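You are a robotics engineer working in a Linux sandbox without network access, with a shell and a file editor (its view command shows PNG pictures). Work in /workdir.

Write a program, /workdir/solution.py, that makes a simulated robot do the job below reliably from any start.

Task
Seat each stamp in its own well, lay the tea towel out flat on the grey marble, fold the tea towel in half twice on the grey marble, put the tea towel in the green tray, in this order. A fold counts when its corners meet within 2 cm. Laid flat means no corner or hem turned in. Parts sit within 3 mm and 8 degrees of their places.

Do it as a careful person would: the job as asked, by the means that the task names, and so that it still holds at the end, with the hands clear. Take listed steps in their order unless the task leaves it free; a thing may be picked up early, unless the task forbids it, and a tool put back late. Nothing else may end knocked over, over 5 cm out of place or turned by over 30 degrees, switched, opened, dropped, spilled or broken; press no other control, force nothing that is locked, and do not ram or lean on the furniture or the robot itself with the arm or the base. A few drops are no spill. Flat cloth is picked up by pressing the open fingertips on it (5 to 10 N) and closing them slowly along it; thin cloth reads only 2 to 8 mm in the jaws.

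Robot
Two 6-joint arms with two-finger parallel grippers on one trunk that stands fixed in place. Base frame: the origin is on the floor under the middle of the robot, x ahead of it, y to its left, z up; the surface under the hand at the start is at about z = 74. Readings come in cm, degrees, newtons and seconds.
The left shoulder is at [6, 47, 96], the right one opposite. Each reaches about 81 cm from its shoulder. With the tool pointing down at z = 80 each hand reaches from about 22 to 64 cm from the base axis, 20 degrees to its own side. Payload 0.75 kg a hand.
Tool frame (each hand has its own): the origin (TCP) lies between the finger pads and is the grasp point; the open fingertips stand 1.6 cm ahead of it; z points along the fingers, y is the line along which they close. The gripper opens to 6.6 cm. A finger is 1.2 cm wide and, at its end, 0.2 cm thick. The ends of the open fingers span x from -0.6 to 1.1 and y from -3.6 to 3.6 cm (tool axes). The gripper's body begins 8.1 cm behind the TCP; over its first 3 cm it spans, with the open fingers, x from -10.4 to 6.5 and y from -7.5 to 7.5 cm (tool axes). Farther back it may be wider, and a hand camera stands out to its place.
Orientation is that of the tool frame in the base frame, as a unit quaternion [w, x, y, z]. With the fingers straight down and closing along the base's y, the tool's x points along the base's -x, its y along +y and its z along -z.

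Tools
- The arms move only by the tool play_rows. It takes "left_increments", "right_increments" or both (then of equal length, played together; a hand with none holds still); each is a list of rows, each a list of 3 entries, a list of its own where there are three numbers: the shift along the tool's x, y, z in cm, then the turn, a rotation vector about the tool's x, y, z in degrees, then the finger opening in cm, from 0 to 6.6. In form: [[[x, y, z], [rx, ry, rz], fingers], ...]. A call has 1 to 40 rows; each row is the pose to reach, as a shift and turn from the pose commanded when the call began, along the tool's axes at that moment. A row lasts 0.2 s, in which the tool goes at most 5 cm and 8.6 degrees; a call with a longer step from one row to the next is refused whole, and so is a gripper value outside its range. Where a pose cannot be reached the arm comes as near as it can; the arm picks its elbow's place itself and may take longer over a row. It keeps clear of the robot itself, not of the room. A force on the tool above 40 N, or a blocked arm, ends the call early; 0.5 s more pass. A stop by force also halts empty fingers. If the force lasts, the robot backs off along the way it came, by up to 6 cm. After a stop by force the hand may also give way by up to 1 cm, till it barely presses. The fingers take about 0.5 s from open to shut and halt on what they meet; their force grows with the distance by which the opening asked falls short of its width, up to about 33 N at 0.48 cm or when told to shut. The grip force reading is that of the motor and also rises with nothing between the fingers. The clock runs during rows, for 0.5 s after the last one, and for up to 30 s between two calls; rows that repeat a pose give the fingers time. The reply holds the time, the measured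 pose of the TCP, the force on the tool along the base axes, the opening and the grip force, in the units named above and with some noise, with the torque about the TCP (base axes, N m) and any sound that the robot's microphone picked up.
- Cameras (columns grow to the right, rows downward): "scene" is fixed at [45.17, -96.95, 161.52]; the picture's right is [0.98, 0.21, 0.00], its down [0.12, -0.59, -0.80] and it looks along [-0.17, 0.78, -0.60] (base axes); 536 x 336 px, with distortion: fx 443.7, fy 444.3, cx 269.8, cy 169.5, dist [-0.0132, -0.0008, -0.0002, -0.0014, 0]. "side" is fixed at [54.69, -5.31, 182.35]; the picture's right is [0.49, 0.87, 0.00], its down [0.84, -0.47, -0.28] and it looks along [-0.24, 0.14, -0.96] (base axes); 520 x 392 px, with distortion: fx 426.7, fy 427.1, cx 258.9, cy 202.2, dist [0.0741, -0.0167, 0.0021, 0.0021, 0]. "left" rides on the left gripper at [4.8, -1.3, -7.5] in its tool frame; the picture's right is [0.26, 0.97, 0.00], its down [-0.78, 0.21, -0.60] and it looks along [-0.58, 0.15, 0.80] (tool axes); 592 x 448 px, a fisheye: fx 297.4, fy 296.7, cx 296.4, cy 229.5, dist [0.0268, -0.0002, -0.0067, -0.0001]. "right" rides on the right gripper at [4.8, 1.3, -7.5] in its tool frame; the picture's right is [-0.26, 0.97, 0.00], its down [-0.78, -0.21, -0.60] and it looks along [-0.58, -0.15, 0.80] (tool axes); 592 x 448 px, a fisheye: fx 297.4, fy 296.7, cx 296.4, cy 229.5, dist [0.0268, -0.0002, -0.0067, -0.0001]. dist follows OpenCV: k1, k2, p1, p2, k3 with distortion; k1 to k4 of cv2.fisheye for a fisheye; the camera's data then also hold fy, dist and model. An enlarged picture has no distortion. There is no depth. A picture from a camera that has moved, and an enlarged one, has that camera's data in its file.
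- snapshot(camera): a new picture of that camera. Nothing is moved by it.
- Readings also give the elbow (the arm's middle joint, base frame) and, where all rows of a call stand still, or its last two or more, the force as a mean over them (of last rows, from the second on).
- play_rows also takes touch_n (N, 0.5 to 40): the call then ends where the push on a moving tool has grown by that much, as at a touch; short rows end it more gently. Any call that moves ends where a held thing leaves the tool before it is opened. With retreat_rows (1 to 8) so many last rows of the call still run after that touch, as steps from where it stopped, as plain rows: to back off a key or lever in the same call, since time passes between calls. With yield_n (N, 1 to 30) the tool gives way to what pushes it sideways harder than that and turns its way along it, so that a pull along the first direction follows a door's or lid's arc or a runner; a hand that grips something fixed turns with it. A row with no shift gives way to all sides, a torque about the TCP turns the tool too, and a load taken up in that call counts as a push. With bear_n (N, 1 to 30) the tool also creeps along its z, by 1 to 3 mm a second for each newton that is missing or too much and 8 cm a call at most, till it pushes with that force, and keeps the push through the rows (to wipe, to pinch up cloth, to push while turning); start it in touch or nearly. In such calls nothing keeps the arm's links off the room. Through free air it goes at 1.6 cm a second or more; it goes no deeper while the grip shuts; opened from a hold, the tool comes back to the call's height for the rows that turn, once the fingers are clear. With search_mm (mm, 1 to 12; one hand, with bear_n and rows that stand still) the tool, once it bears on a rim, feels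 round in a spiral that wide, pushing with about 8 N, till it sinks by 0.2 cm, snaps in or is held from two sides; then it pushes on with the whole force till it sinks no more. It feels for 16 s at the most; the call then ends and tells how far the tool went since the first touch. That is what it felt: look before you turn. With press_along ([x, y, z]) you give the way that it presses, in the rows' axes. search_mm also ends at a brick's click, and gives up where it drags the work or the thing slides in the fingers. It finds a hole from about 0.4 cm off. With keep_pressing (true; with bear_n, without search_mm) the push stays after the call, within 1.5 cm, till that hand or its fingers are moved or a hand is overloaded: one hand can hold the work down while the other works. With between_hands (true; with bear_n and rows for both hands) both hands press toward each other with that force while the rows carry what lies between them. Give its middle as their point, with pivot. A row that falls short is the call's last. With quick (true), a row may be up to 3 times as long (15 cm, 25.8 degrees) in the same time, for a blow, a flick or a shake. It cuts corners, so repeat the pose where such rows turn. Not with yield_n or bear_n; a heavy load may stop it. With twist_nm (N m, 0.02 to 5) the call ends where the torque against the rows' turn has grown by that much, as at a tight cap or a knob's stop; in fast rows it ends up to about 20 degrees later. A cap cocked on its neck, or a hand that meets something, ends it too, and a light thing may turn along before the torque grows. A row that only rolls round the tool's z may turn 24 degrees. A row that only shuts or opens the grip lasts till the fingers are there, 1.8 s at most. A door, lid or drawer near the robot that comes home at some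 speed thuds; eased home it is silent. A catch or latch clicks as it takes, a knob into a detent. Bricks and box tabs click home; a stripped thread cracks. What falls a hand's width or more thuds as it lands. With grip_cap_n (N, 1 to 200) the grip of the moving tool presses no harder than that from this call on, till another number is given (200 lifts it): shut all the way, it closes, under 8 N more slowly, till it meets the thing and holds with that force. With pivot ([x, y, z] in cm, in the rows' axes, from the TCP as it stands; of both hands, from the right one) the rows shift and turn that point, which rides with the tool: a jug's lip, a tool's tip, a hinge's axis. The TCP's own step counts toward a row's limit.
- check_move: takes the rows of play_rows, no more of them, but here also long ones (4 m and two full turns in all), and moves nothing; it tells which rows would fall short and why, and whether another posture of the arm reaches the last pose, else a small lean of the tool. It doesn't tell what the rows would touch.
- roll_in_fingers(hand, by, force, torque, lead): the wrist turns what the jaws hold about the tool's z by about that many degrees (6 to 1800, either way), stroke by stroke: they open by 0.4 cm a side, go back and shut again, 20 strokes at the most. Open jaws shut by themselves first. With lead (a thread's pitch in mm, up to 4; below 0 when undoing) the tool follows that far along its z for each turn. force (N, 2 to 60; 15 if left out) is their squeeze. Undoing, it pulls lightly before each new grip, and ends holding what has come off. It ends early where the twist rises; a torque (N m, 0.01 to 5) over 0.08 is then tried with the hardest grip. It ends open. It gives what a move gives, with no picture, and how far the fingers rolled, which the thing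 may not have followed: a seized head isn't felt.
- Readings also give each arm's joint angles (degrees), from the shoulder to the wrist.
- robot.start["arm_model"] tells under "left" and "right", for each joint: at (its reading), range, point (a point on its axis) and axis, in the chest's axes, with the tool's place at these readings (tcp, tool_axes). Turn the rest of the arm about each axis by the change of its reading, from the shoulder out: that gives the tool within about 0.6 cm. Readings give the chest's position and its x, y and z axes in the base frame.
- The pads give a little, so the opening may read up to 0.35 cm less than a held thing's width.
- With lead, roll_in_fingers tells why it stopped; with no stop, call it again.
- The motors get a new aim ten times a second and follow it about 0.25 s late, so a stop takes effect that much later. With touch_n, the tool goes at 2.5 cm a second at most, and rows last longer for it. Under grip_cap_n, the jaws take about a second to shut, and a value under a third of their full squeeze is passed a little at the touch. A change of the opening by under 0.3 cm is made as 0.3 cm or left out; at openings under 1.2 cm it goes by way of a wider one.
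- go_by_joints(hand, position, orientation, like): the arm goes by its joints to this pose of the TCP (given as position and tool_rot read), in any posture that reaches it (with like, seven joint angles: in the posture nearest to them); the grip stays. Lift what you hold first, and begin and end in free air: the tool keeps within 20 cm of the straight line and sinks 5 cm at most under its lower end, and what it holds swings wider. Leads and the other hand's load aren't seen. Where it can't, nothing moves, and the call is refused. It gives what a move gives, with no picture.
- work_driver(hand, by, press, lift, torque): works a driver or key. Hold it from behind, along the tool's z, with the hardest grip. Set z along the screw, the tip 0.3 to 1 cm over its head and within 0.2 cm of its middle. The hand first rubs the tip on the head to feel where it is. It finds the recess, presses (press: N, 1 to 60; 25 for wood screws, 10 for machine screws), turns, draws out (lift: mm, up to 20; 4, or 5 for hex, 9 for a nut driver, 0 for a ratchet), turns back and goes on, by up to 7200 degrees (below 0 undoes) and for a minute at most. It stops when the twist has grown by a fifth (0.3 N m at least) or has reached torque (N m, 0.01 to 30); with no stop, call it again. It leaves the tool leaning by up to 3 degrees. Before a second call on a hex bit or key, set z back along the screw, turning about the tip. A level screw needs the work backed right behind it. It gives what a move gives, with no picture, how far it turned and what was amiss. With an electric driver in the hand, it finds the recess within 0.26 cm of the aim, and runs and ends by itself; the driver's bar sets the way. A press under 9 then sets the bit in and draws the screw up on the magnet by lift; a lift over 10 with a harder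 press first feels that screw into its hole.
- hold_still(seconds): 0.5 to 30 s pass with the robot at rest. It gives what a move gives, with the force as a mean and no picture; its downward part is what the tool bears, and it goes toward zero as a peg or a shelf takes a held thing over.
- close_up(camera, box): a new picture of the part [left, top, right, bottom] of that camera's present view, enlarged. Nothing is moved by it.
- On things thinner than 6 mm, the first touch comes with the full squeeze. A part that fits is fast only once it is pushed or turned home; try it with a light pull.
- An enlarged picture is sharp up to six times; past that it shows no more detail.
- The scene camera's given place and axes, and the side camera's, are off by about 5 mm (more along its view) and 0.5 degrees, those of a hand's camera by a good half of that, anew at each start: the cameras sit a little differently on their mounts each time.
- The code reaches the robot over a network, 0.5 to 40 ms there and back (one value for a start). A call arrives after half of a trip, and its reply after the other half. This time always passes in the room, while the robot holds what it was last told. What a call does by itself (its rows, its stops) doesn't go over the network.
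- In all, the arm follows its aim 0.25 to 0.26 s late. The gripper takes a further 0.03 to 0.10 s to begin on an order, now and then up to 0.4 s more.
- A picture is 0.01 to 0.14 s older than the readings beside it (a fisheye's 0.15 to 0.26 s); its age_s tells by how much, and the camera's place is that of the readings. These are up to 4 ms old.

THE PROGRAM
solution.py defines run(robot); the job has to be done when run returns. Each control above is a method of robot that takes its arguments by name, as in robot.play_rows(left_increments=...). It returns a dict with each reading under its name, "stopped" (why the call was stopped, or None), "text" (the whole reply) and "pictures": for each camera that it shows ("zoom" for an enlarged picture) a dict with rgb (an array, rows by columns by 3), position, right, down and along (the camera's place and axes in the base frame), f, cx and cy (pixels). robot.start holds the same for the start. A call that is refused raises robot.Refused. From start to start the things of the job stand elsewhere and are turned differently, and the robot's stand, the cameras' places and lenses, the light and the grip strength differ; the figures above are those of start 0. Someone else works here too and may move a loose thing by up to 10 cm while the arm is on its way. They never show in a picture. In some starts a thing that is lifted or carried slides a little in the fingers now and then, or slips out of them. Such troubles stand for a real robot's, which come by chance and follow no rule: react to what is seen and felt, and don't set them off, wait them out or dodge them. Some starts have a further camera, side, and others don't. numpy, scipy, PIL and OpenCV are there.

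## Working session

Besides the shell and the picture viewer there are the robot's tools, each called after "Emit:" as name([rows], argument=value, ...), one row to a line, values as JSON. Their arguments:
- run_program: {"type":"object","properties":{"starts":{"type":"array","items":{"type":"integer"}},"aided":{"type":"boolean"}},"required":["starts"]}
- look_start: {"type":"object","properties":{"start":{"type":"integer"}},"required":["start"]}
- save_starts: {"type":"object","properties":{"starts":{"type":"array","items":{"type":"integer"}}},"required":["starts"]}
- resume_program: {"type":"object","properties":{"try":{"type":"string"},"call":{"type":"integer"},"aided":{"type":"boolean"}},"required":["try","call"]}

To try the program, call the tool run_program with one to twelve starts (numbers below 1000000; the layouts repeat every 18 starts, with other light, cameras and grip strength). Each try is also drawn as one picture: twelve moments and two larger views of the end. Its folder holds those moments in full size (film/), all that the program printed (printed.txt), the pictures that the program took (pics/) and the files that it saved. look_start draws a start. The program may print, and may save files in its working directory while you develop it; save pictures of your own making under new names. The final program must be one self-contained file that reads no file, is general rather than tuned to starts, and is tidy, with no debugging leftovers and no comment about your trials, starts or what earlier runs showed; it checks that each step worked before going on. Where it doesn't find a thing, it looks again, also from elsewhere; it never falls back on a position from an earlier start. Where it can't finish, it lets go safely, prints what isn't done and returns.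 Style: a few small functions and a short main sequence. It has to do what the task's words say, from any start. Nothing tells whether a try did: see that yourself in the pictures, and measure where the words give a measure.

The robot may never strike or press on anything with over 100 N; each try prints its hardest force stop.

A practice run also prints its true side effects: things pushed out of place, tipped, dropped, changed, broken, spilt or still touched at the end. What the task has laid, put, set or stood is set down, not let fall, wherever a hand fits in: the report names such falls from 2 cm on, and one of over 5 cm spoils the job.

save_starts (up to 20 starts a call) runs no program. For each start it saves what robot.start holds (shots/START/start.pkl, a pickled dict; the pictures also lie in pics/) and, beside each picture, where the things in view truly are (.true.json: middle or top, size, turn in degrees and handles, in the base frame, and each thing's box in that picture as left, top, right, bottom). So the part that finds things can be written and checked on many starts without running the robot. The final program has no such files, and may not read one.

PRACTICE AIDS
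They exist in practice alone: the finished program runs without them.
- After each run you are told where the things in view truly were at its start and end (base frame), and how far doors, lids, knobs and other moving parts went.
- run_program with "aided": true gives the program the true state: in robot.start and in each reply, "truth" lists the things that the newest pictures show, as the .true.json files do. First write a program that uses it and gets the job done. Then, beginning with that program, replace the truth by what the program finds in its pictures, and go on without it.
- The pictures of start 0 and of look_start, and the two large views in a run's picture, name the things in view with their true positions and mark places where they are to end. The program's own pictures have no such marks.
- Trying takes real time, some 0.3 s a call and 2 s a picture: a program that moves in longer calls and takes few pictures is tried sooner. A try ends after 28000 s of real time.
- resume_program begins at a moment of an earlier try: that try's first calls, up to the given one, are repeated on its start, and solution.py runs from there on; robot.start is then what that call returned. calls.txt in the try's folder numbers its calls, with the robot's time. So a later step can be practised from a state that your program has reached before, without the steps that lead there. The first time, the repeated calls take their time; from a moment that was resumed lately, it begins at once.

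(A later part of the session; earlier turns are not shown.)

```bash
cd /workdir; cat dev/src/d_clothsee.py; cat dev/dbg.py; cat dev/mock.py
```

```text
# ---------------------------------------------------------------- seeing marble, tray and towel

MARBLE, TRAY, TRAY_RIM, TRAY_FLOOR = vec(38, 50), vec(27, 20.5), TABLE + 2.2, TABLE + 0.4
LENGTH, WIDTH, BLUE_STRIPE, WHITE_STRIPE = 44.0, 30.2, 3.2, 1.2
WORKTOP = vec(12, -40), vec(72, 80)
SCALE = 6

Corner = namedtuple("Corner", "score place along across sense")


def disc(radius):
    return cv2.getStructuringElement(cv2.MORPH_ELLIPSE, (2 * round(radius * SCALE) + 1,) * 2)


def largest(mask):
    parts, count = ndimage.label(mask)
    return parts == 1 + np.argmax(np.bincount(parts.ravel(), minlength=2)[1:])


def rectangle(places):
    """Middle, size and bearing of the long side of the smallest rectangle round some places."""
    middle, size, angle = cv2.minAreaRect(np.float32(places[:, :2]))
    return vec(*middle), vec(max(size), min(size)), wrap(angle + 90 * (size[1] > size[0]), 180)


def see_marble(picture):
    """Middle of the marble, as the oblong with the best border of grey against wood, and that border's contrast."""
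    points = grid(*WORKTOP, TABLE, SCALE)
    rgb = redraw(picture, points)
    warmth = np.where(rgb.max(2) > 40, np.clip(-blueness(rgb), -0.05, 0.45), 0.15)
    rows, columns = np.int32(MARBLE * SCALE)
    border = np.pad(np.pad(np.zeros((rows - 2 * SCALE, columns - 2 * SCALE)), SCALE, constant_values=-1), SCALE, constant_values=1)
    contrast = cv2.filter2D(warmth, -1, border - border.mean() * np.abs(border) / np.abs(border).mean()) / (border > 0).sum()
    return points[np.unravel_index(contrast.argmax(), contrast.shape)][:2], contrast.max()


def see_tray(picture):
    """Middle, size and bearing of the largest green thing; None if there is none."""
    points = grid(*WORKTOP, TRAY_RIM, SCALE)
    red, green, blue = np.moveaxis(np.log(cv2.GaussianBlur(redraw(picture, points), (0, 0), 1) + np.float32(8)), 2, 0)
    mask = ndimage.binary_opening((green - red > 0.17) & (blue - green < 0.3 * (green - red)), disc(0.2))
    mask &= largest(cv2.dilate(np.uint8(mask), disc(1.5)))
    return rectangle(points[mask]) if mask.sum() > 60 * SCALE ** 2 else None


class Towel:
    """The towel on the worktop, between two corners of a box, as pictures of equal bands of that box show it."""

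    def __init__(self, pictures, low, high, height=TABLE):
        self.points = grid(low, high, height + 0.1, SCALE)
        bands = map(redraw, pictures, np.array_split(self.points, len(pictures)))
        self.rgb = cv2.GaussianBlur(np.vstack(list(bands)), (0, 0), 0.7)
        level = np.log(self.rgb + np.float32(8))
        tint = np.minimum(level[..., 2] - level[..., 0], 3 * (level[..., 2] - level[..., 1]))
        grey = (np.abs(tint) < 0.25) & (self.rgb.min(2) > 40)
        cast, light = (np.median(values[grey]) if grey.any() else 0 for values in (tint, self.rgb.max(2)))
        self.hidden = ndimage.binary_opening((self.rgb.max(2) <= 0.45 * light) & (tint < cast + 0.4), disc(0.4))
        blue = ndimage.binary_opening((tint > cast + 0.25) & (level[..., 1] > level[..., 0]) & ~self.hidden, disc(0.3))
        self.shape = ndimage.binary_fill_holes(largest(cv2.morphologyEx(np.uint8(blue), cv2.MORPH_CLOSE, disc(1.2))))
        self.blue = blue & self.shape
        self.places = self.points[self.shape][:, :2]
        if len(self.places) < 5 * SCALE ** 2:
            raise Trouble("the towel is not where it was expected")
        self.edge = max(cv2.findContours(np.uint8(self.shape), cv2.RETR_EXTERNAL, cv2.CHAIN_APPROX_NONE)[0], key=len)[:, 0, ::-1]
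        self.outline = self.points[tuple(self.edge.T)][:, :2]

    def corners(self):
        """What looks most like corners of its blue part, best first, with the ways along the long and the short side."""
        u, v = np.meshgrid(np.arange(-2.9, 7, 0.4), np.arange(-1.9, 4, 0.4), indexing="ij")
        inside = (u > 0) & (v > 0)
        stripe = inside & (u % (BLUE_STRIPE + WHITE_STRIPE) < BLUE_STRIPE)
        near = np.exp(-np.hypot(u, v) / 4)
        weights = sum(share * part * near / near[part].sum() for share, part in ((1, stripe), (-0.3, inside & ~stripe), (-1.5, ~inside)))
        blue = np.pad(np.float32(self.blue), 9 * SCALE)
        covered = np.pad(np.float32(self.shape | self.hidden), 9 * SCALE, constant_values=1)
        turns, scores = list(itertools.product(range(0, 360, 6), (90, -90))), []
        for angle, side in turns:
            offsets = np.int32(np.round(SCALE * (u[..., None] * way(angle) + v[..., None] * way(angle + side) + 9)))
            scores.append(sum(image[tuple(np.moveaxis(self.edge[:, None] + offsets[part], 2, 0))] @ weights[part]
                              for image, part in ((blue, inside), (covered, ~inside))))
        scores, places, found = np.array(scores), self.outline, []
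        while scores.max() > 0.3:
            turn, spot = np.unravel_index(scores.argmax(), scores.shape)
            found.append(Corner(scores.max(), places[spot], way(turns[turn][0]), way(sum(turns[turn])), turns[turn][1] // 90))
            scores[:, norm(places - places[spot]) < 4] = 0
        return found

    def frame(self, facing=90):
        """Middle and size of the rectangle round its blue part, and the ways along the long and the short side."""
        middle, size, angle = rectangle(self.places)
        angle = wrap(angle - facing, 180) + facing
        return middle, size, way(angle), way(angle - 90)

    def quadrilateral(self, facing=90):
        """Where straight lines along its four sides meet, in order round it, a long side first."""
        middle, size, along, across = self.frame(facing)
        lines = []
        for out, (reach, half) in zip((along, across, -along, -across), itertools.cycle((size / 2, size[::-1] / 2))):
            side = way(bearing(out) + 90)
            depth, place = (self.outline - middle) @ out, (self.outline - middle) @ side
            near = (depth > max(reach - 4, 0)) & (np.abs(place) < half - 2)
            slope, offset = np.polyfit(place[near], depth[near], 1) if near.sum() > 10 else (0, reach)
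            lines.append(np.r_[out - slope * side, offset])
        return np.array([middle + np.linalg.solve([a[:2], b[:2]], [a[2], b[2]]) for a, b in zip(lines, np.roll(lines, -1, 0))])

    def misfit(self, length, width):
        """By how many cm, at worst, it differs from a whole rectangle of this size."""
        tips = self.quadrilateral()
        sides = norm(np.roll(tips, -1, 0) - tips) - [length, width, length, width]
        bulges = [cv2.pointPolygonTest(np.float32(tips), place.tolist(), True) for place in self.outline[::3]]
        return max(np.abs(sides).max() / 1.3, np.abs(bulges).max(), max(norm(self.outline - tip).min() for tip in tips))

    def colours(self, places):
        rows, columns = np.moveaxis((places - self.points[0, 0, :2]) * SCALE, -1, 0).astype(np.float32)
        return np.log(cv2.remap(self.rgb, columns, rows, cv2.INTER_LINEAR) + np.float32(8))

    def hem_end(self):
        """1 if, lying flat, it has its white hem at the left end, else -1."""
        a, b, c, d = self.quadrilateral()
        unlike = []
        for ends, out in (((a, d), unit(a - b)), ((b, c), unit(b - a))):
            line = np.linspace(*ends, 60)[3:-3, None]
            beyond, stripe = (self.colours(line + np.outer(start + vec(0.4, 0.6, 0.8), out)) for start in (0, -BLUE_STRIPE - WHITE_STRIPE))
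            unlike.append(np.abs(beyond - stripe).mean())
        return 1 if unlike[0] < unlike[1] else -1

    def stripe_way(self, point, roughly, within=12):
        """The way in which the stripes run near a point."""
        smooth = cv2.GaussianBlur(np.float32(self.blue), (0, 0), 2)
        slopes = np.gradient(smooth, axis=0) + 1j * np.gradient(smooth, axis=1)
        near = (norm(self.points[..., :2] - point) < within) & (cv2.erode(np.uint8(self.shape), disc(1)) > 0)
        angle = np.degrees(np.angle(-(slopes[near] ** 2).sum())) / 2
        return way(bearing(roughly) + wrap(angle - bearing(roughly), 180))

    def white_stripe(self, point, along):
        """The place on the middle line of the white stripe that is nearest to a point."""
        offsets = self.points[self.blue][:, :2] - point
        phases = offsets[norm(offsets) < 6.6] @ along * 2 * np.pi / (BLUE_STRIPE + WHITE_STRIPE)
        taper = np.cos(norm(offsets[norm(offsets) < 6.6]) / 6.6 * np.pi / 2)
        return point + along * np.angle(-taper @ np.exp(1j * phases)) * (BLUE_STRIPE + WHITE_STRIPE) / (2 * np.pi)

    def end_of(self, point, out):
        """Where a line from a point leaves it."""
        band = self.places[np.abs((self.places - point) @ way(bearing(out) + 90)) < 2.2]
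        if len(band) < 5 * SCALE ** 2:
            raise Trouble("the towel is no longer where it was")
        return point + out * np.percentile((band - point) @ out, 99)
"""dev helpers: logging arms, state save/restore for resume"""
import sys,time,pickle,os,glob
sys.path.insert(0,'/workdir/dev')
import main
from main import *
np.set_printoptions(precision=2,suppress=True,linewidth=200)
T0=time.time()
_call=Arms.call
def call(self,control,**k):
    r=_call(self,control,**k)
    extra=[l for l in r['text'].split('\n') if l and not l.startswith(('time','left_','right_','chest','left joints','right joints','stops so'))]
    if extra: print('   note:',r['time'],control,extra)
    return r
Arms.call=call
def show(a,tag,*hs):
    print(f"[{a.read['time']:.1f}s/{time.time()-T0:.0f}s] {tag}",*[f"{h} at {a.pose(h)[0]} off {a.pose(h)[0]-a.goal(h)[0]} F{a.read[h+'_force']} gap {a.gap(h)} q{a.joints(h).round().astype(int)}" for h in hs])
def thing(src,name):
    for t in (src.read if isinstance(src,Arms) else src).get('truth') or []:
        if t['name']==name: return t
def keep(name,obj): pickle.dump(obj,open(name+'.pkl','wb'))
def load(run,name): return pickle.load(open(glob.glob(f'/workdir/runs/{run}*/{name}.pkl')[0],'rb'))
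def quiet():
    sys.stdout=open('log.txt','w',buffering=1)
def draw(pic,solids,pose,spots=None):
    im=np.array(pic['rgb']).copy()
    if spots is not None:
        for u,v in spots.astype(int): im[v,u]=(0,255,255)
    for s in solids:
        c=project(pic,placed(s,pose)); cv2.polylines(im,[np.int32(cv2.convexHull(np.float32(c))*16)],True,(0,0,0),1,cv2.LINE_AA,4)
    return im
NPIC=[0]
def save(tag,im):
    os.makedirs('dbg',exist_ok=True); NPIC[0]+=1; cv2.imwrite(f'dbg/{NPIC[0]:03d}_{tag}.jpg',np.ascontiguousarray(im[...,::-1])); return NPIC[0]
def short(v):
    if isinstance(v,np.ndarray): return str(v) if v.size<25 else f'array{v.shape}'
    if isinstance(v,(tuple,list)): return '('+', '.join(short(x) for x in v[:8])+')'
    if isinstance(v,Rot): return 'R'
    if isinstance(v,dict): return 'pic' if 'rgb' in v else '{'+', '.join(f'{k}:{short(x)}' for k,x in v.items())+'}'
    if isinstance(v,Arms): return ''
    if isinstance(v,float): return f'{v:.2f}'
    return str(v)
ARMS=[None]
def trace(*names):
    for n in names:
        def wrapf(f,n):
            def g(*a,**k):
                if a and isinstance(a[0],Arms): ARMS[0]=a[0]
                try: r=f(*a,**k)
                except Trouble as e:
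                    print(f'[{ARMS[0].read["time"]:.0f}s] {n} raised',e); raise
                A=ARMS[0]
                print(f'[{A.read["time"] if A else 0:.0f}s/{time.time()-T0:.0f}] {n}{short([x for x in a if isinstance(x,str)])} ->',short(r)); return r
            return g
        setattr(main,n,wrapf(getattr(main,n),n))
def watch_fits():
    _fo=main.fit_outline
    def fo(picture,solids,spots,g,f):
        r=_fo(picture,solids,spots,g,f); n=save('fit',draw(picture,solids,r[0],spots)); keep(f'dbg/{n:03d}',(picture,g,f)); print('     fit',n,r[0],round(r[1],2),'moved',r[0]-g[0]); return r
    main.fit_outline=fo

def watch_moves():
    _lo=Arms.lower_onto
    def lo(s,h,p,R,**k):
        r=_lo(s,h,p,R,**k); print('     lower_onto miss',s.pose(h)[0]-p,s.gap(h)); return r
    Arms.lower_onto=lo
    _ph=main.press_home
    def ph(a,seat,turn):
        r=_ph(a,seat,turn); print('     press_home',r,a.pose('right')[0]-seat,a.read['right_force']); return r
    main.press_home=ph

# ---- checkpoints for resume_program
def ncalls():
    return NC[0]
NC=[0]
class Counting:
    def __init__(s,robot): s._r=robot; s.start=robot.start; s.Refused=robot.Refused
    def __getattr__(s,n):
        f=getattr(s._r,n)
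        def g(**k):
            NC[0]+=1; r=f(**k); LAST[0]=r; return r
        return g
LAST=[None]
def checkpoint(a,tag,**extra):
    a.wait(); st={k:v for k,v in a.__dict__.items() if k!='robot'}
    keep('cp_'+tag,dict(state=st,start=a.robot.start,n=NC[0],extra=extra)); print('CHECKPOINT',tag,'call',NC[0],'time',a.read['time'])
def begin(robot):
    """Arms, and the extras of the checkpoint if this is a resumed run"""
    quiet(); r=Counting(robot)
    if robot.start['time']<0.01: a=Arms(r); ARMS[0]=a; return a,None
    for f in sorted(glob.glob('/workdir/runs/*/cp_*.pkl')):
        c=pickle.load(open(f,'rb')); rd=c['state']['read']
        if abs(rd['time']-robot.start['time'])<0.3 and norm(vec(*rd['left_position'])-robot.start['left_position'])<0.3 and norm(vec(*rd['right_position'])-robot.start['right_position'])<0.3:
            r.start=c['start']; a=Arms(r); a.__dict__.update(c['state']); a.read.update(robot.start); NC[0]=c['n']; ARMS[0]=a; print('resumed',f); return a,dict(c['extra'],tag=f.split('cp_')[1][:-4])
    raise SystemExit('no checkpoint')
def corners(a):
    t=thing(a,'tea towel'); return None if t is None else np.array(t['own_corners'])
def towel(a,tag=''):
    t=thing(a,'tea towel'); print('   towel',tag,*((t['own_corners'],t['lies_open'],'top',t['top_z']) if t else ['unseen']))
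def shot(a,tag,pic):
    n=save(tag,pic['rgb']); keep(f'dbg/{n:03d}_{tag}',dict(pic=pic,towel=thing(a,'tea towel'),truth=a.read.get('truth')))
_look=Arms.look
def look(s,*x,**k):
    p=_look(s,*x,**k)
    if LAST[0] and LAST[0].get('truth'): s.read['truth']=LAST[0]['truth']
    return p
Arms.look=look
def draw_towel(T,C=None,true=None):
    im=T.rgb.copy(); px=lambda p:tuple(np.int32((np.asarray(p)[:2]-T.points[0,0,:2])[::-1]*SCALE).tolist())
    cv2.drawContours(im,cv2.findContours(np.uint8(T.shape),cv2.RETR_EXTERNAL,cv2.CHAIN_APPROX_NONE)[0],-1,(255,255,0),1)
    for s,c,l,w,_ in C or []:
        if s<0.45: continue
        cv2.line(im,px(c),px(c+5*l),(255,0,0),2); cv2.line(im,px(c),px(c+2.5*w),(0,255,0),2); cv2.putText(im,'%d'%(100*s),px(c-2*l-2*w),0,0.45,(0,0,0),1,cv2.LINE_AA)
    for i,c in enumerate([] if true is None else true): cv2.circle(im,px(c),3,(255,0,255),-1)
    return im
def tray(a,tag=''):
    t=thing(a,'green tray'); print('   tray',tag,t and {k:v for k,v in t.items() if k not in('name','box','size')})
def variant(name):
    os.makedirs('/workdir/locks',exist_ok=True)
    for i in range(99):
        try: os.mkdir(f'/workdir/locks/{name}_{i}'); print('VARIANT',i,time.strftime('%H:%M:%S')); return i
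        except FileExistsError: pass
def survey_dbg(a,yc,tag):
    a.follow({h:[(None,None,OPEN)] for h in HANDS}); a.park('right')
    area=np.array([[x,yc+y,74] for x in (21,61) for y in (-26,0,26)],float)
    pic=overlook(a,area); shot(a,tag,pic); towel(a); return pic
def P(h,p,yaw=None,g=None): return (p,upright(h,p,yaw),g)
def meet(a):
    c=corners(a); print('   meet 03/12',norm(c[0]-c[3]).round(1),norm(c[1]-c[2]).round(1),'01/23',norm(c[0]-c[1]).round(1),norm(c[2]-c[3]).round(1),'02/13',norm(c[0]-c[2]).round(1),norm(c[1]-c[3]).round(1))
def pinch2(a,h,spot,turn,width,force=6):
    point = at(spot, TABLE + 0.8) - turn.apply(TIPS)
    a.follow({h: [(point + [0, 0, 4], turn, width), (point, None, None)]}, step=1.5)
    down = turn.inv().apply([0, 0, -1]).tolist()
    a.fingers(h, *[width] * 5, bear_n=force, press_along=down)
    for _ in range(3):
        g=a.gap(h); ok=a.fingers(h, g/2, 0, 0, bear_n=force, press_along=down)
        if ok: break
def TP(h,p,yaw=None,g=None):
    """pose that puts the fingertips at p"""
    R=upright(h,p+[0,0,1.65],yaw); return (p-R.apply(TIPS),R,g)

def watch_cloth():
    """log the towel steps with the truth"""
    def after(name,f):
        g0=getattr(main,name)
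        def g(*a,**k):
            A=a[0]
            try: r=g0(*a,**k)
            except Trouble as e: print(f'[{A.read["time"]:.0f}s] {name} raised',e); raise
            print(f'[{A.read["time"]:.0f}s/{time.time()-T0:.0f}] {name}',*[x for x in a if isinstance(x,str)],end=' '); f(A,a,r); return r
        setattr(main,name,g)
    def tw(A):
        t=thing(A,'tea towel'); return 'unseen' if t is None else f"{t['own_corners']} {t['lies_open']} top {t['top_z']}".replace(', ',',')
    def pin(A,a,r):
        h=a[1]; p,R=A.pose(h); tip=p+R.apply(TIPS); c=corners(A)
        print('spot',a[2].round(1),'miss',(tip-at(a[2],74)).round(1),'lean',round(np.degrees(np.arccos(-R.apply([0,0,1])[2]))),'w',a[4],'gap',A.gap(h),'' if c is None else f'nearest c{norm(c-tip).argmin()} {norm(c-tip).min():.1f}')
    after('pinch',pin)
    after('lift',lambda A,a,r:print(r,[A.gap(h) for h in a[1:]],tw(A)))
    after('stretch',lambda A,a,r:print(round(r,1),[A.gap(h) for h in HANDS],tw(A)))
    after('trail',lambda A,a,r:print(a[2],tw(A)))
    after('lay',lambda A,a,r:print(tw(A)))
    after('let_go',lambda A,a,r:print(tw(A)))
    after('take_corner',lambda A,a,r:print(r and (round(r.score,2),r.sense,round(bearing(r.along)))))
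    after('find_tray',lambda A,a,r:print(r,(thing(A,'green tray') or {}).get('centre'),(thing(A,'green tray') or {}).get('yaw')))
    def sv(A,a,r):
        print('sides',norm(np.roll(r.quadrilateral(),-1,0)-r.quadrilateral()),'misfit',round(r.misfit(42.8,30.2),2),round(r.misfit(42.8,15.1),2),'hem',r.hem_end(),tw(A))
    after('survey',sv)
    after('see_folded',lambda A,a,r:print('sides',norm(np.roll(r.quadrilateral(),-1,0)-r.quadrilateral()),'misfit',round(r.misfit(max(a[3]),min(a[3])),2),tw(A),corner_gap(A)))
    after('slide',lambda A,a,r:print(a[3],tw(A)))
    _i=Towel.__init__
    def init(s,pic,low,high,height=TABLE):
        A=ARMS[0]; n=NPIC[0]+1; os.makedirs('dbg',exist_ok=True); keep(f'dbg/{n:03d}',dict(pic=pic,low=low,high=high,height=height,towel=thing(A,'tea towel')))
        try: _i(s,pic,low,high,height)
        except Trouble: save('none',pic[0]['rgb']); raise
        caller=sys._getframe(1).f_code.co_name
        save(caller,draw_towel(s,s.corners() if caller in('survey','take_corner','take_long_edge') else None,corners(A)))
    Towel.__init__=init
def corner_gap(a):
    c=corners(a); return None if c is None else f'MAX {norm(c[:,None]-c).max():.1f} 01/23 {norm(c[0]-c[1]):.1f} {norm(c[2]-c[3]):.1f} 03/12 {norm(c[0]-c[3]):.1f} {norm(c[1]-c[2]):.1f}'

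def watch_carry():
    g0=main.carry
    def g(a,paths,*x,**k):
        g0(a,paths,*x,**k); t=thing(a,'tea towel'); print('     carried',[(a.pose(h)[0].round(1).tolist(),a.gap(h)) for h in paths],t and str(t['own_corners']).replace(', ',','))
    main.carry=g
def flat_state(a,site,run,n):
    d=pickle.load(open(f'/workdir/runs/{run}/dbg/{n:03d}.pkl','rb')); return Towel(d['pic'],d['low'],d['high'],d['height'])

def st(a,tag): t=thing(a,'tea towel'); print('   ',tag,t and str(t['own_corners']).replace(', ',','),t and t['top_z'],corner_gap(a))
def leaned(p,yaw,lean,toward): R=tool(yaw,lean,toward); return (p-R.apply(TIPS),R,None)
def tips(a,h): p,R=a.goal(h); return p+R.apply(TIPS)
def watch_sink():
    _s=Arms.sink
    def s(a,h,*x,**k):
        r=_s(a,h,*x,**k); print('     sink miss',(a.pose(h)[0]-a.goal(h)[0]).round(2)); return r
    Arms.sink=s
"""kinematic dry run of the cloth motions"""
import sys; sys.path.insert(0,'/workdir/dev')
import main,pickle
from main import *
np.set_printoptions(precision=1,suppress=True,linewidth=200)
def keepout(h,p):
    z=p[2]
    need=np.interp(z,[76,80,83,86],[25.3,24.2,22.6,12])
    if h=='left' and p[1]>=36: need=max(need,np.interp(z,[80,86,89,95],[27,22,20,12]))
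    return need-p[0]
class Mock(Arms):
    def __init__(s):
        s.grip={h:OPEN for h in HANDS}; s.aim={}; s.sent={}; s.error={h:np.zeros(12) for h in HANDS}; s.sense={h:np.zeros(6) for h in HANDS}; s.read={}; s.moving=False; s.rows=0
        for h in HANDS: p=vec(26,-58*SIGN[h],104); s.aim[h]=s.sent[h]=inverse(h,p,upright(h,p))
    def joints(s,h): return s.aim[h]
    def gap(s,h): return max(s.grip[h],0.3)
    def command(s,h,q,b): return q
    def forget_aim(s,h): pass
    def recover_aim(s,h): pass
    def wait(s,*a): pass
    def check(s,rows):
        who=[f.f_code.co_name for f in (sys._getframe(k) for k in range(2,6) if k<len(__import__('inspect').stack())) if f.f_code.co_name not in('follow','carry','move','shift','<module>','<genexpr>')][:2]
        for h,R in rows.items():
            Q=np.vstack([s.sent[h],np.array(R)[:,:6]]); rm=np.minimum(Q-LIMITS[:,0],LIMITS[:,1]-Q); P=[forward(h,q) for q in Q]
            k,j=np.unravel_index(rm.argmin(),rm.shape)
            if rm.min()<2: print('   LIMIT',who,h,'joint',j+1,round(rm.min(),1),P[k][0])
            ko=[keepout(h,p) for p,_ in P]
            if max(ko)>0: print('   KEEPOUT',who,h,round(max(ko),1),P[np.argmax(ko)][0])
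            if len(R)>1 and np.abs(np.diff(Q,axis=0)).max()>40: k=np.abs(np.diff(Q,axis=0)).max(1).argmax(); print('   FLIP',who,h,Q[k],Q[k+1],P[k][0])
            o=OTHER[h]; PO=[forward(o,q) for q in np.array(rows[o])[:,:6]] if o in rows else [forward(o,s.sent[o])]*len(R)
            d=min(norm((p-R_.apply([0,0,10]))-(po-Ro.apply([0,0,10]))) for (p,R_),(po,Ro) in zip(P[1:],PO))
            if d<19 and h=='left': print('   NEAR',who,round(d,1))
            lean=max(np.degrees(np.arccos(min(1,-R_.apply([0,0,1])[2]))) for _,R_ in P)
            if lean>78: print('   lean',who,h,round(lean))
    def send(s,rows,**k):
        s.check(rows); s.rows+=max(map(len,rows.values()))
        for h in rows: s.sent[h],s.grip[h]=rows[h][-1][:6],rows[h][-1][6]
        return True
    def jump(s,h,p,R):
        q=inverse(h,p,R); s.sent[h]=q; s.check({h:[np.r_[q,0]]}); s.aim[h]=q; return True
    def look(s,*a): return None
def site_for(yc,turn=0):
    s=Site.__new__(Site); s.marble=vec(41,yc); s.tray=vec(40,yc+32.5); s.tray_turn=turn; s.edge=20; s.low=yc-25; s.middle=yc-1.7; return s
class FakeTowel:
    def __init__(s,mid,size,ang=0,cs=()): s.mid,s.size,s.ang,s.cs=mid,vec(*size),ang,cs; s.places=s.outline=box(mid,s.size/2)[:,:2]
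    def corners(s): return list(s.cs)
    def frame(s,f=90): return s.mid,s.size,way(f),way(f-90)
    def white_hem(s,c): return 1
    def hem_end(s): return 1
    def white_stripe(s,p,a): return p
    def stripe_way(s,p,r,w=0): return unit(r)
    def end_of(s,p,o): return p+o*(np.max((s.places-p)@o))
    def quadrilateral(s,f=90):
        a,c=way(f)*s.size.max()/2,way(f-90)*s.size.min()/2; return np.array([s.mid+a+c,s.mid-a+c,s.mid-a-c,s.mid+a-c])
def C(p,ang,sense): return Corner(0.9,vec(*p),way(ang),way(ang+90*sense),sense)
NEXT=[]
def take_corner(arms,site,hand,near,reach,suits=lambda c:True,grip=long_hem_grip):
    c=NEXT.pop(0)
    if c is None: view_from_above(arms,hand,near,89+reach/2); return None
    view_from_above(arms,hand,near,89+reach/2); g=reach_for(site,hand,*grip(c,3.4))
    if not g or not suits(c): print('   NOGRIP',hand,c.place,bool(g),near); NEXT.insert(0,c); return None
    pinch(arms,hand,*g,3.4); lift(arms,hand); return c
main.take_corner=take_corner
main.overlook=lambda a,h,pts,yaw=0:a.jump(h,at(pts.mean(0)-[12,0,0],105),upright(h,at(pts.mean(0)-[12,0,0],105),15*SIGN[h]+yaw))
if __name__=='__main__':
  for yc in (15,25,5):
    print('yc',yc); a=Mock(); s=site_for(yc); low=s.low; lane=np.clip(low+3,-8,-2)
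    A=C((40.5,yc-9-3*(yc==5)),35,1); B=C((31,low+13),58,-1); T=C((28,lane+8),80,-1); T2=C((31,lane+5),15,1)
    main.Towel=lambda *k:FakeTowel(vec(40,yc),(20,36))
    for seq in ([A]+[None]*3+[T,B],[A,T,B],[A,T2,B]):
        print('  seq',len(seq)); NEXT[:]=seq; a=Mock()
        try: open_further(a,s,FakeTowel(vec(40,yc+1),(4,30),cs=[A]))
        except Trouble as e: print('TROUBLE',e)
    for near in (1,0):
        x=27 if near else 56; E=[C((x,low+44),-90,1 if near else -1),C((x,low+1.5),90,-1 if near else 1)]
        print('  edge',near); NEXT[:]=E[::-1]; a=Mock()
        try: open_further(a,s,FakeTowel(vec(40,yc+1),(4,30),cs=E))
        except (Trouble,Exception) as e: print('TROUBLE',repr(e))
    print('  shake'); a=Mock(); main.take_fold=lambda a,s,t:(view_from_above(a,'left',vec(38,yc+18),90),pinch(a,'left',*reach_for(s,'left',vec(38,yc+18),-20),5.5,10,1.4),lift(a,'left'))
    shake_out(a,s,None)
    print('  folds'); a=Mock(); a.park('right')
    main.close_view=lambda a,h,p:(view_from_above(a,h,p,88),FakeTowel(p,(4.4,4.4)))[1]
    main.on_middle=lambda t,p,o,h:p
    ENDS={'right':vec(27.5,s.middle),'left':vec(54,s.middle)}
    main.middle_line=lambda t,h:dict(ENDS)
    def sl(a,site,hand,end,pivot):
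        f=a.follow; seen=[]
        a.follow=lambda p,**k:(seen.append(p),f(p,**k))[1]; SL(a,site,hand,end,pivot); a.follow=f
        p,q=(tips_of(seen[0][hand][k])[:2] for k in (1,2)); ang=bearing(q-pivot)-bearing(p-pivot); ENDS[hand]=end+[0,q[1]-p[1]]; print('   slide',hand,p,q,ENDS)
    SL=globals().setdefault('SL',main.slide); main.slide=sl
    main.see_folded=lambda a,s,near,size:(a.park('right'),FakeTowel(near,size))[1]
    main.find_tray=lambda a,n:(n,0); main.Towel=lambda *k:None
    try:
        half,facing=fold_across(a,s,FakeTowel(vec(40.4,s.middle),(30.2,42.8))); print('   half',half.mid,facing); pk=fold_along(a,s,half,facing); put_in_tray(a,s,pk); print('  ok',pk.mid)
    except Trouble as e: print('TROUBLE',e)
```

```bash
cd /workdir; cat dev/src/c_stamps.py; cat dev/brief.py; cat dev/mont.py
```

```text
def colour_spots(picture):
    """Name and place of each patch that has a stamp's colour and about its size."""
    eye = picture["position"]
    points = grid(eye - 35, eye + 35, RIM, 5)
    label = tints(redraw(picture, points))
    spots = []
    for index, name in enumerate(STAMPS):
        parts, count = ndimage.label(ndimage.binary_opening(label == index, np.ones((3, 3))))
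        for part in range(1, count + 1):
            patch = points[parts == part]
            if 2.5 < len(patch) / 25 < 30 and np.ptp(patch, axis=0).max() < 9 and norm(patch.mean(0) - eye) < 1.7 * (eye[2] - RIM):
                spots.append((name, patch.mean(0)))
    return spots


def holder_among(spots):
    """The pose of the holder that puts most wells at spots of their colours; None unless five are."""
    best, most = None, 4.0
    for (one, here), (two, there) in itertools.combinations(spots, 2):
        if one != two:
            turn = bearing(there - here) - bearing(np.subtract(STAMPS[two][2], STAMPS[one][2]))
            holder = np.r_[here - rz(turn).apply(at(STAMPS[one][2], 0)), wrap(turn), 0, 0]
            score = sum(max(0, 1 - (norm(place - well_place(holder, name)) / 2) ** 2) for name, place in spots)
            if score > most:
                best, most = holder, score
    return best


def around(point, reach, height=STAMP_HEIGHT):
    return point[:3] + list(itertools.product((-reach, reach), (-reach, reach), (0, height)))


# ---------------------------------------------------------------- seating the stamps

STAMP_HAND = "right"
GRASP_HEIGHT = 3.3
CARRY_HEIGHT = WELL_FLOOR + STAMP_HEIGHT + 0.9


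def view_from_above(arms, hand, point, height, spin=0, near=None):
    """A picture in which the point shows clear of the fingers; enlarged to what is near it, if that is given."""
    yaw = heading(hand, point) + spin
    place = at(point[:2] + 1.5 * way(yaw), height)
    turn = upright(hand, place, yaw)
    if norm(arms.goal(hand)[0] - place) > 25:
        arms.jump(hand, place, turn)
    else:
        arms.follow({hand: [(at(arms.goal(hand)[0], max(arms.goal(hand)[0][2], 84)), None, None), (place, turn, None)]})
    return arms.look(hand, near)


def measure_holder(arms, holder, empty):
    """Pose of the holder from a close look at its empty wells; None if it is not about there."""
    picture = view_from_above(arms, STAMP_HAND, holder, 93, 0, around(holder, 10, 0))
    for _ in range(3):
        holder, fit = see_wells(picture, holder, empty, (2, 2, 0.02, 10, 0.01, 0.01))
    return holder if fit > 0.5 else None


def find_holder(arms, empty, last=None):
    """Pose of the holder: where it last was, or else sought along the worktop."""
    holder = None if last is None else measure_holder(arms, last, empty)
    for y in (-22, -8, -36, 6):
        if holder is None:
            rough = holder_among(colour_spots(view_from_above(arms, STAMP_HAND, vec(43, y), 99, 60)))
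            holder = None if rough is None else measure_holder(arms, rough, empty)
    if holder is None:
        raise Trouble("the stamp holder was not found")
    return holder


def loose_stamps(arms, holder, wanted):
    """Rough places of the stamps on and about the board, from as many views as it takes to see the wanted one."""
    board, places = holder[:3] - [13, 0, 0], {}
    for offset, spin in (((0, 0), 0), ((0, -7), 60), ((4, 10), -30), ((12, 0), 0), ((0, -14), 0), ((-3, 16), 0)):
        spots = colour_spots(view_from_above(arms, STAMP_HAND, board[:2] + offset, 99, spin))
        for name, place in sorted(spots, key=lambda spot: norm(spot[1] - board)):
            if norm(place - well_place(holder, name)) > 2.5 and np.abs(place - board).max() < 21:
                places.setdefault(name, place)
        if wanted in places:
            break
    return places


def measure_stamp(arms, name, place):
    """Pose of a standing stamp from a close look."""
    for _ in range(2):
        guess = vec(*place[:2], BOARD, 0, 0, 0)
        picture = view_from_above(arms, STAMP_HAND, place, 85.5, 0, around(guess, 4))
        place, fit = see_stamp(picture, name, guess, (3, 3, 1, 30, 1, 1), any_turn=True)
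        if fit > 0.5 and norm((place - guess)[:2]) < 1.5:
            if abs(place[2] - BOARD) < 0.45 and norm(place[4:]) < 4:
                place = see_stamp(picture, name, vec(*place[:2], BOARD, place[3], 0, 0), (1, 1, 0.01, 10, 0.01, 0.01))[0]
            return place
        if fit < 0.3:
            break
    raise Trouble(f"the {name} stamp was not seen standing where it was expected")


def grasp_turn(name, stamp, holder):
    """How to take the stamp so that the hand also reaches the well with the stamp lined up."""
    well, period = well_place(holder, name), STAMPS[name][1]
    twist = wrap(holder[3] - stamp[3], period)
    twists = (0, 30, -30) if period == 1 else (twist, twist - np.sign(twist) * period)
    for lean, spin, twist in itertools.product((0, 10, 15, 20, 25, 30), (0, 25, -25, 50, -50), twists):
        placing = tool(heading(STAMP_HAND, well) + spin, lean)
        taking = rz(-twist) * placing
        poses = [(at(place, z), turn) for place, turn in ((stamp, taking), (well, placing)) for z in (78, 85)]
        if all(room(STAMP_HAND, *pose) > 6 and inverse(STAMP_HAND, *pose)[4] > 15 for pose in poses):
            return taking, twist
    raise Trouble(f"the {name} stamp is out of reach")


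def take_stamp(arms, name, stamp, turn):
    """Grip the knob and lift the stamp clear of the others; gives the tool's pose at the grip."""
    hand, knob = STAMP_HAND, stamp[:3] + [0, 0, GRASP_HEIGHT]
    arms.follow({hand: [(knob + [0, 0, 5], turn, 3.8), (knob + [0, 0, 3.2], None, None)]})
    if not arms.sink(hand, knob):
        raise Trouble(f"the fingers met something over the {name} stamp")
    arms.fingers(hand, 3.0, 2.4, 0, 0)
    grasp = arms.pose(hand)
    if abs(arms.gap(hand) - 2 * KNOB) > 0.5 or not arms.move(hand, at(knob, CARRY_HEIGHT + GRASP_HEIGHT), step=1.5):
        raise Trouble(f"the {name} stamp did not stay in the fingers")
    return grasp


def ridden(pose, old, new):
    """Pose of a thing after the tool that holds it has gone from one pose to another."""
    turn = new[1] * old[1].inv()
    whole = turn * Rot.from_rotvec(np.radians([pose[4], pose[5], 0])) * rz(pose[3])
    up = whole.apply([0, 0, 1])
    tilt = np.arccos(np.clip(up[2], -1, 1)) * unit([-up[1], up[0], 0])
    spin = bearing((Rot.from_rotvec(-tilt) * whole).apply([1, 0, 0]))
    return np.r_[new[0] + turn.apply(pose[:3] - old[0]), spin, np.degrees(tilt[:2])]


def tool_for(pose, held, point, spin):
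    """Pose of the tool that stands a thing, seen at a pose with the tool at held, upright at a point."""
    turn = rz(spin) * Rot.from_rotvec(-np.radians([pose[4], pose[5], 0]))
    return point + turn.apply(held[0] - pose[:3]), turn * held[1]


def inspect_held(arms, name, stamp, held, twist, well):
    """Carry the stamp to where it hides its well from the camera, and see how it sits in the fingers."""
    hand = STAMP_HAND
    point, turn = tool_for(stamp, held, at(well, CARRY_HEIGHT), twist)
    sight = carried(arms.camera(hand), arms.pose(hand), (point, turn))["position"] - at(well, CARRY_HEIGHT)
    point = point + at(sight, 0) * (CARRY_HEIGHT - WELL_FLOOR) / sight[2]
    arms.follow({hand: [(at(arms.goal(hand)[0], point[2]), None, None), (point, turn, None)]}, step=2)
    arms.wait()
    guess, held = ridden(stamp, held, arms.pose(hand)), arms.pose(hand)
    if arms.gap(hand) < KNOB:
        raise Trouble(f"the {name} stamp slipped out of the fingers")
    return (*see_stamp(arms.look(hand, around(guess, 3.2)), name, guess, (1, 1, 0.2, 10, 0.5, 0.5), fingers=held), held)


def press_home(arms, seat, turn):
    """Lower the held stamp until the tool is at seat. False if it meets something above that."""
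    hand, hover = STAMP_HAND, seat + [0, 0, RIM - WELL_FLOOR + 0.35]
    arms.move(hand, seat + [0, 0, 4.5], turn)
    if arms.sink(hand, hover) and arms.lower_onto(hand, hover, turn):
        arms.shift(hand, seat - hover - [0, 0, 0.25], step=0.3)
    return arms.pose(hand)[0][2] < seat[2] + 0.45 and arms.gap(hand) > KNOB


def let_go_stamp(arms):
    arms.fingers(STAMP_HAND, 2.4, 3.2, 3.2)
    arms.shift(STAMP_HAND, vec(0, 0, 5), step=1.5)
    arms.fingers(STAMP_HAND, OPEN)


def seat_stamp(arms, name, stamp, holder, spare):
    """Put a stamp into its well; if it will not go in, stand it at the spare place."""
    hand, well = STAMP_HAND, well_place(holder, name)
    turn, twist = grasp_turn(name, stamp, holder)
    taken = held = take_stamp(arms, name, stamp, turn)
    for _ in range(2):
        stamp, fit, held = inspect_held(arms, name, stamp, held, twist, well)
        twist = wrap(holder[3] - stamp[3], STAMPS[name][1])
        if fit > 0.5 and press_home(arms, *tool_for(stamp, held, at(well, WELL_FLOOR), twist)):
            return let_go_stamp(arms)
    point = at(spare, BOARD + GRASP_HEIGHT)
    arms.follow({hand: [(at(arms.goal(hand)[0], held[0][2]), None, None), (at(point, held[0][2]), taken[1], None),
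                        (point + [0, 0, 3], None, None)]})
    arms.sink(hand, point - [0, 0, 0.3])
    raise Trouble(f"the {name} stamp did not go into its well")


def is_seated(arms, name, holder):
    guess = np.r_[at(well_place(holder, name), WELL_FLOOR), holder[3:]]
    picture = view_from_above(arms, STAMP_HAND, guess, 86, 0, around(guess, 3.5))
    stamp, fit = see_stamp(picture, name, guess, (1, 1, 1, 10, 1, 1), sunk=True)
    return fit > 0.5 and norm((stamp - guess)[:2]) < 0.45 and stamp[2] < WELL_FLOOR + 0.5 and norm(stamp[4:]) < 6


def seat_stamps(arms):
    """Seat every stamp; gives the names of those that are not."""
    todo, places, first, holder = list(STAMPS), {}, {}, None
    for name in list(STAMPS) * 4:
        if name not in todo:
            continue
        holder = find_holder(arms, todo, holder)
        try:
            if name not in places:
                places = {**places, **loose_stamps(arms, holder, name)}
            stamp = measure_stamp(arms, name, places.pop(name, well_place(holder, name)))
            seat_stamp(arms, name, stamp, holder, first.setdefault(name, stamp))
            if is_seated(arms, name, holder):
                todo.remove(name)
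        except Trouble as trouble:
            print(f"{trouble}; looking again")
            let_go_stamp(arms)
            holder = None
    return todo
"""condensed log: python3 dev/brief.py runs/052_start3 ..."""
import sys,re,ast,numpy as np
for d in sys.argv[1:]:
    out=[]
    for l in open(d+'/log.txt'):
        l=l.strip(); m=re.match(r'\[(\d+)s(/\d+)?\] (\w+)(.*)',l)
        cs=re.search(r'(\[\[.*?\]\]) ([\d.]+) top ([\d.]+)',l)
        if not m:
            if l.startswith(('CHECK','site','VARIANT')): continue
            out.append('\n  !'+l[:110]+'\n '); continue
        t,_,n,r=m.groups()
        if 'raised' in r: continue
        if n=='pinch':
            g=re.search(r'(\w+) spot \[(.*?)\].*lean (\d+) w ([\d.]+) gap ([\d.]+) ?(nearest (c\d) ([\d.]+))?',r); out.append(f"{g[1][0].upper()}:{g[7]}@{g[8]}/w{g[4]}/l{g[3]}")
        elif n=='lift': out.append(('ok' if 'True' in r else 'MISS')+re.search(r'\[[\d., ]+\]',r)[0]+';')
        elif n=='take_corner': out.append('none;' if 'None' in r else r.split('(')[-1].replace('np.float64(','').replace(')','').replace(' ','')+';')
        elif n=='trail': out.append('trail')
        elif n=='stretch': out.append('span'+r.split()[0]+';')
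        elif n=='survey': out.append(f"\n  {t}s SURVEY {cs[2] if cs else ''} mis"+re.search(r'misfit ([\d.]+ [\d.]+)',r)[1]+' z'+(str([round(c[2]-74.1,1) for c in ast.literal_eval(cs[1])]).replace(' ','') if cs else '')+' |')
        elif n=='see_packet': out.append(f"\n  {t}s PACKET "+r[r.index('misfit'):][:170])
    print(d,' '.join(out),'END',t,_)
import sys, numpy as np
from PIL import Image, ImageDraw
def mont(files,out='/tmp/a.png',cols=3,scale=1.0):
    ims=[Image.open(f).convert('RGB') if isinstance(f,str) else Image.fromarray(f) for f in files]
    ims=[i.resize((int(i.width*scale),int(i.height*scale)),Image.LANCZOS) for i in ims]
    w=max(i.width for i in ims);h=max(i.height for i in ims)
    rows=(len(ims)+cols-1)//cols
    M=Image.new('RGB',(w*min(cols,len(ims)),h*rows))
    for k,i in enumerate(ims):
        if isinstance(files[k],str): ImageDraw.Draw(i).text((2,2),files[k].split('/')[-1][:-4],fill=(255,0,255))
        M.paste(i,((k%cols)*w,(k//cols)*h))
    M.save(out)
if __name__=='__main__':
    mont(sys.argv[3:],cols=int(sys.argv[1]),scale=float(sys.argv[2]))
```

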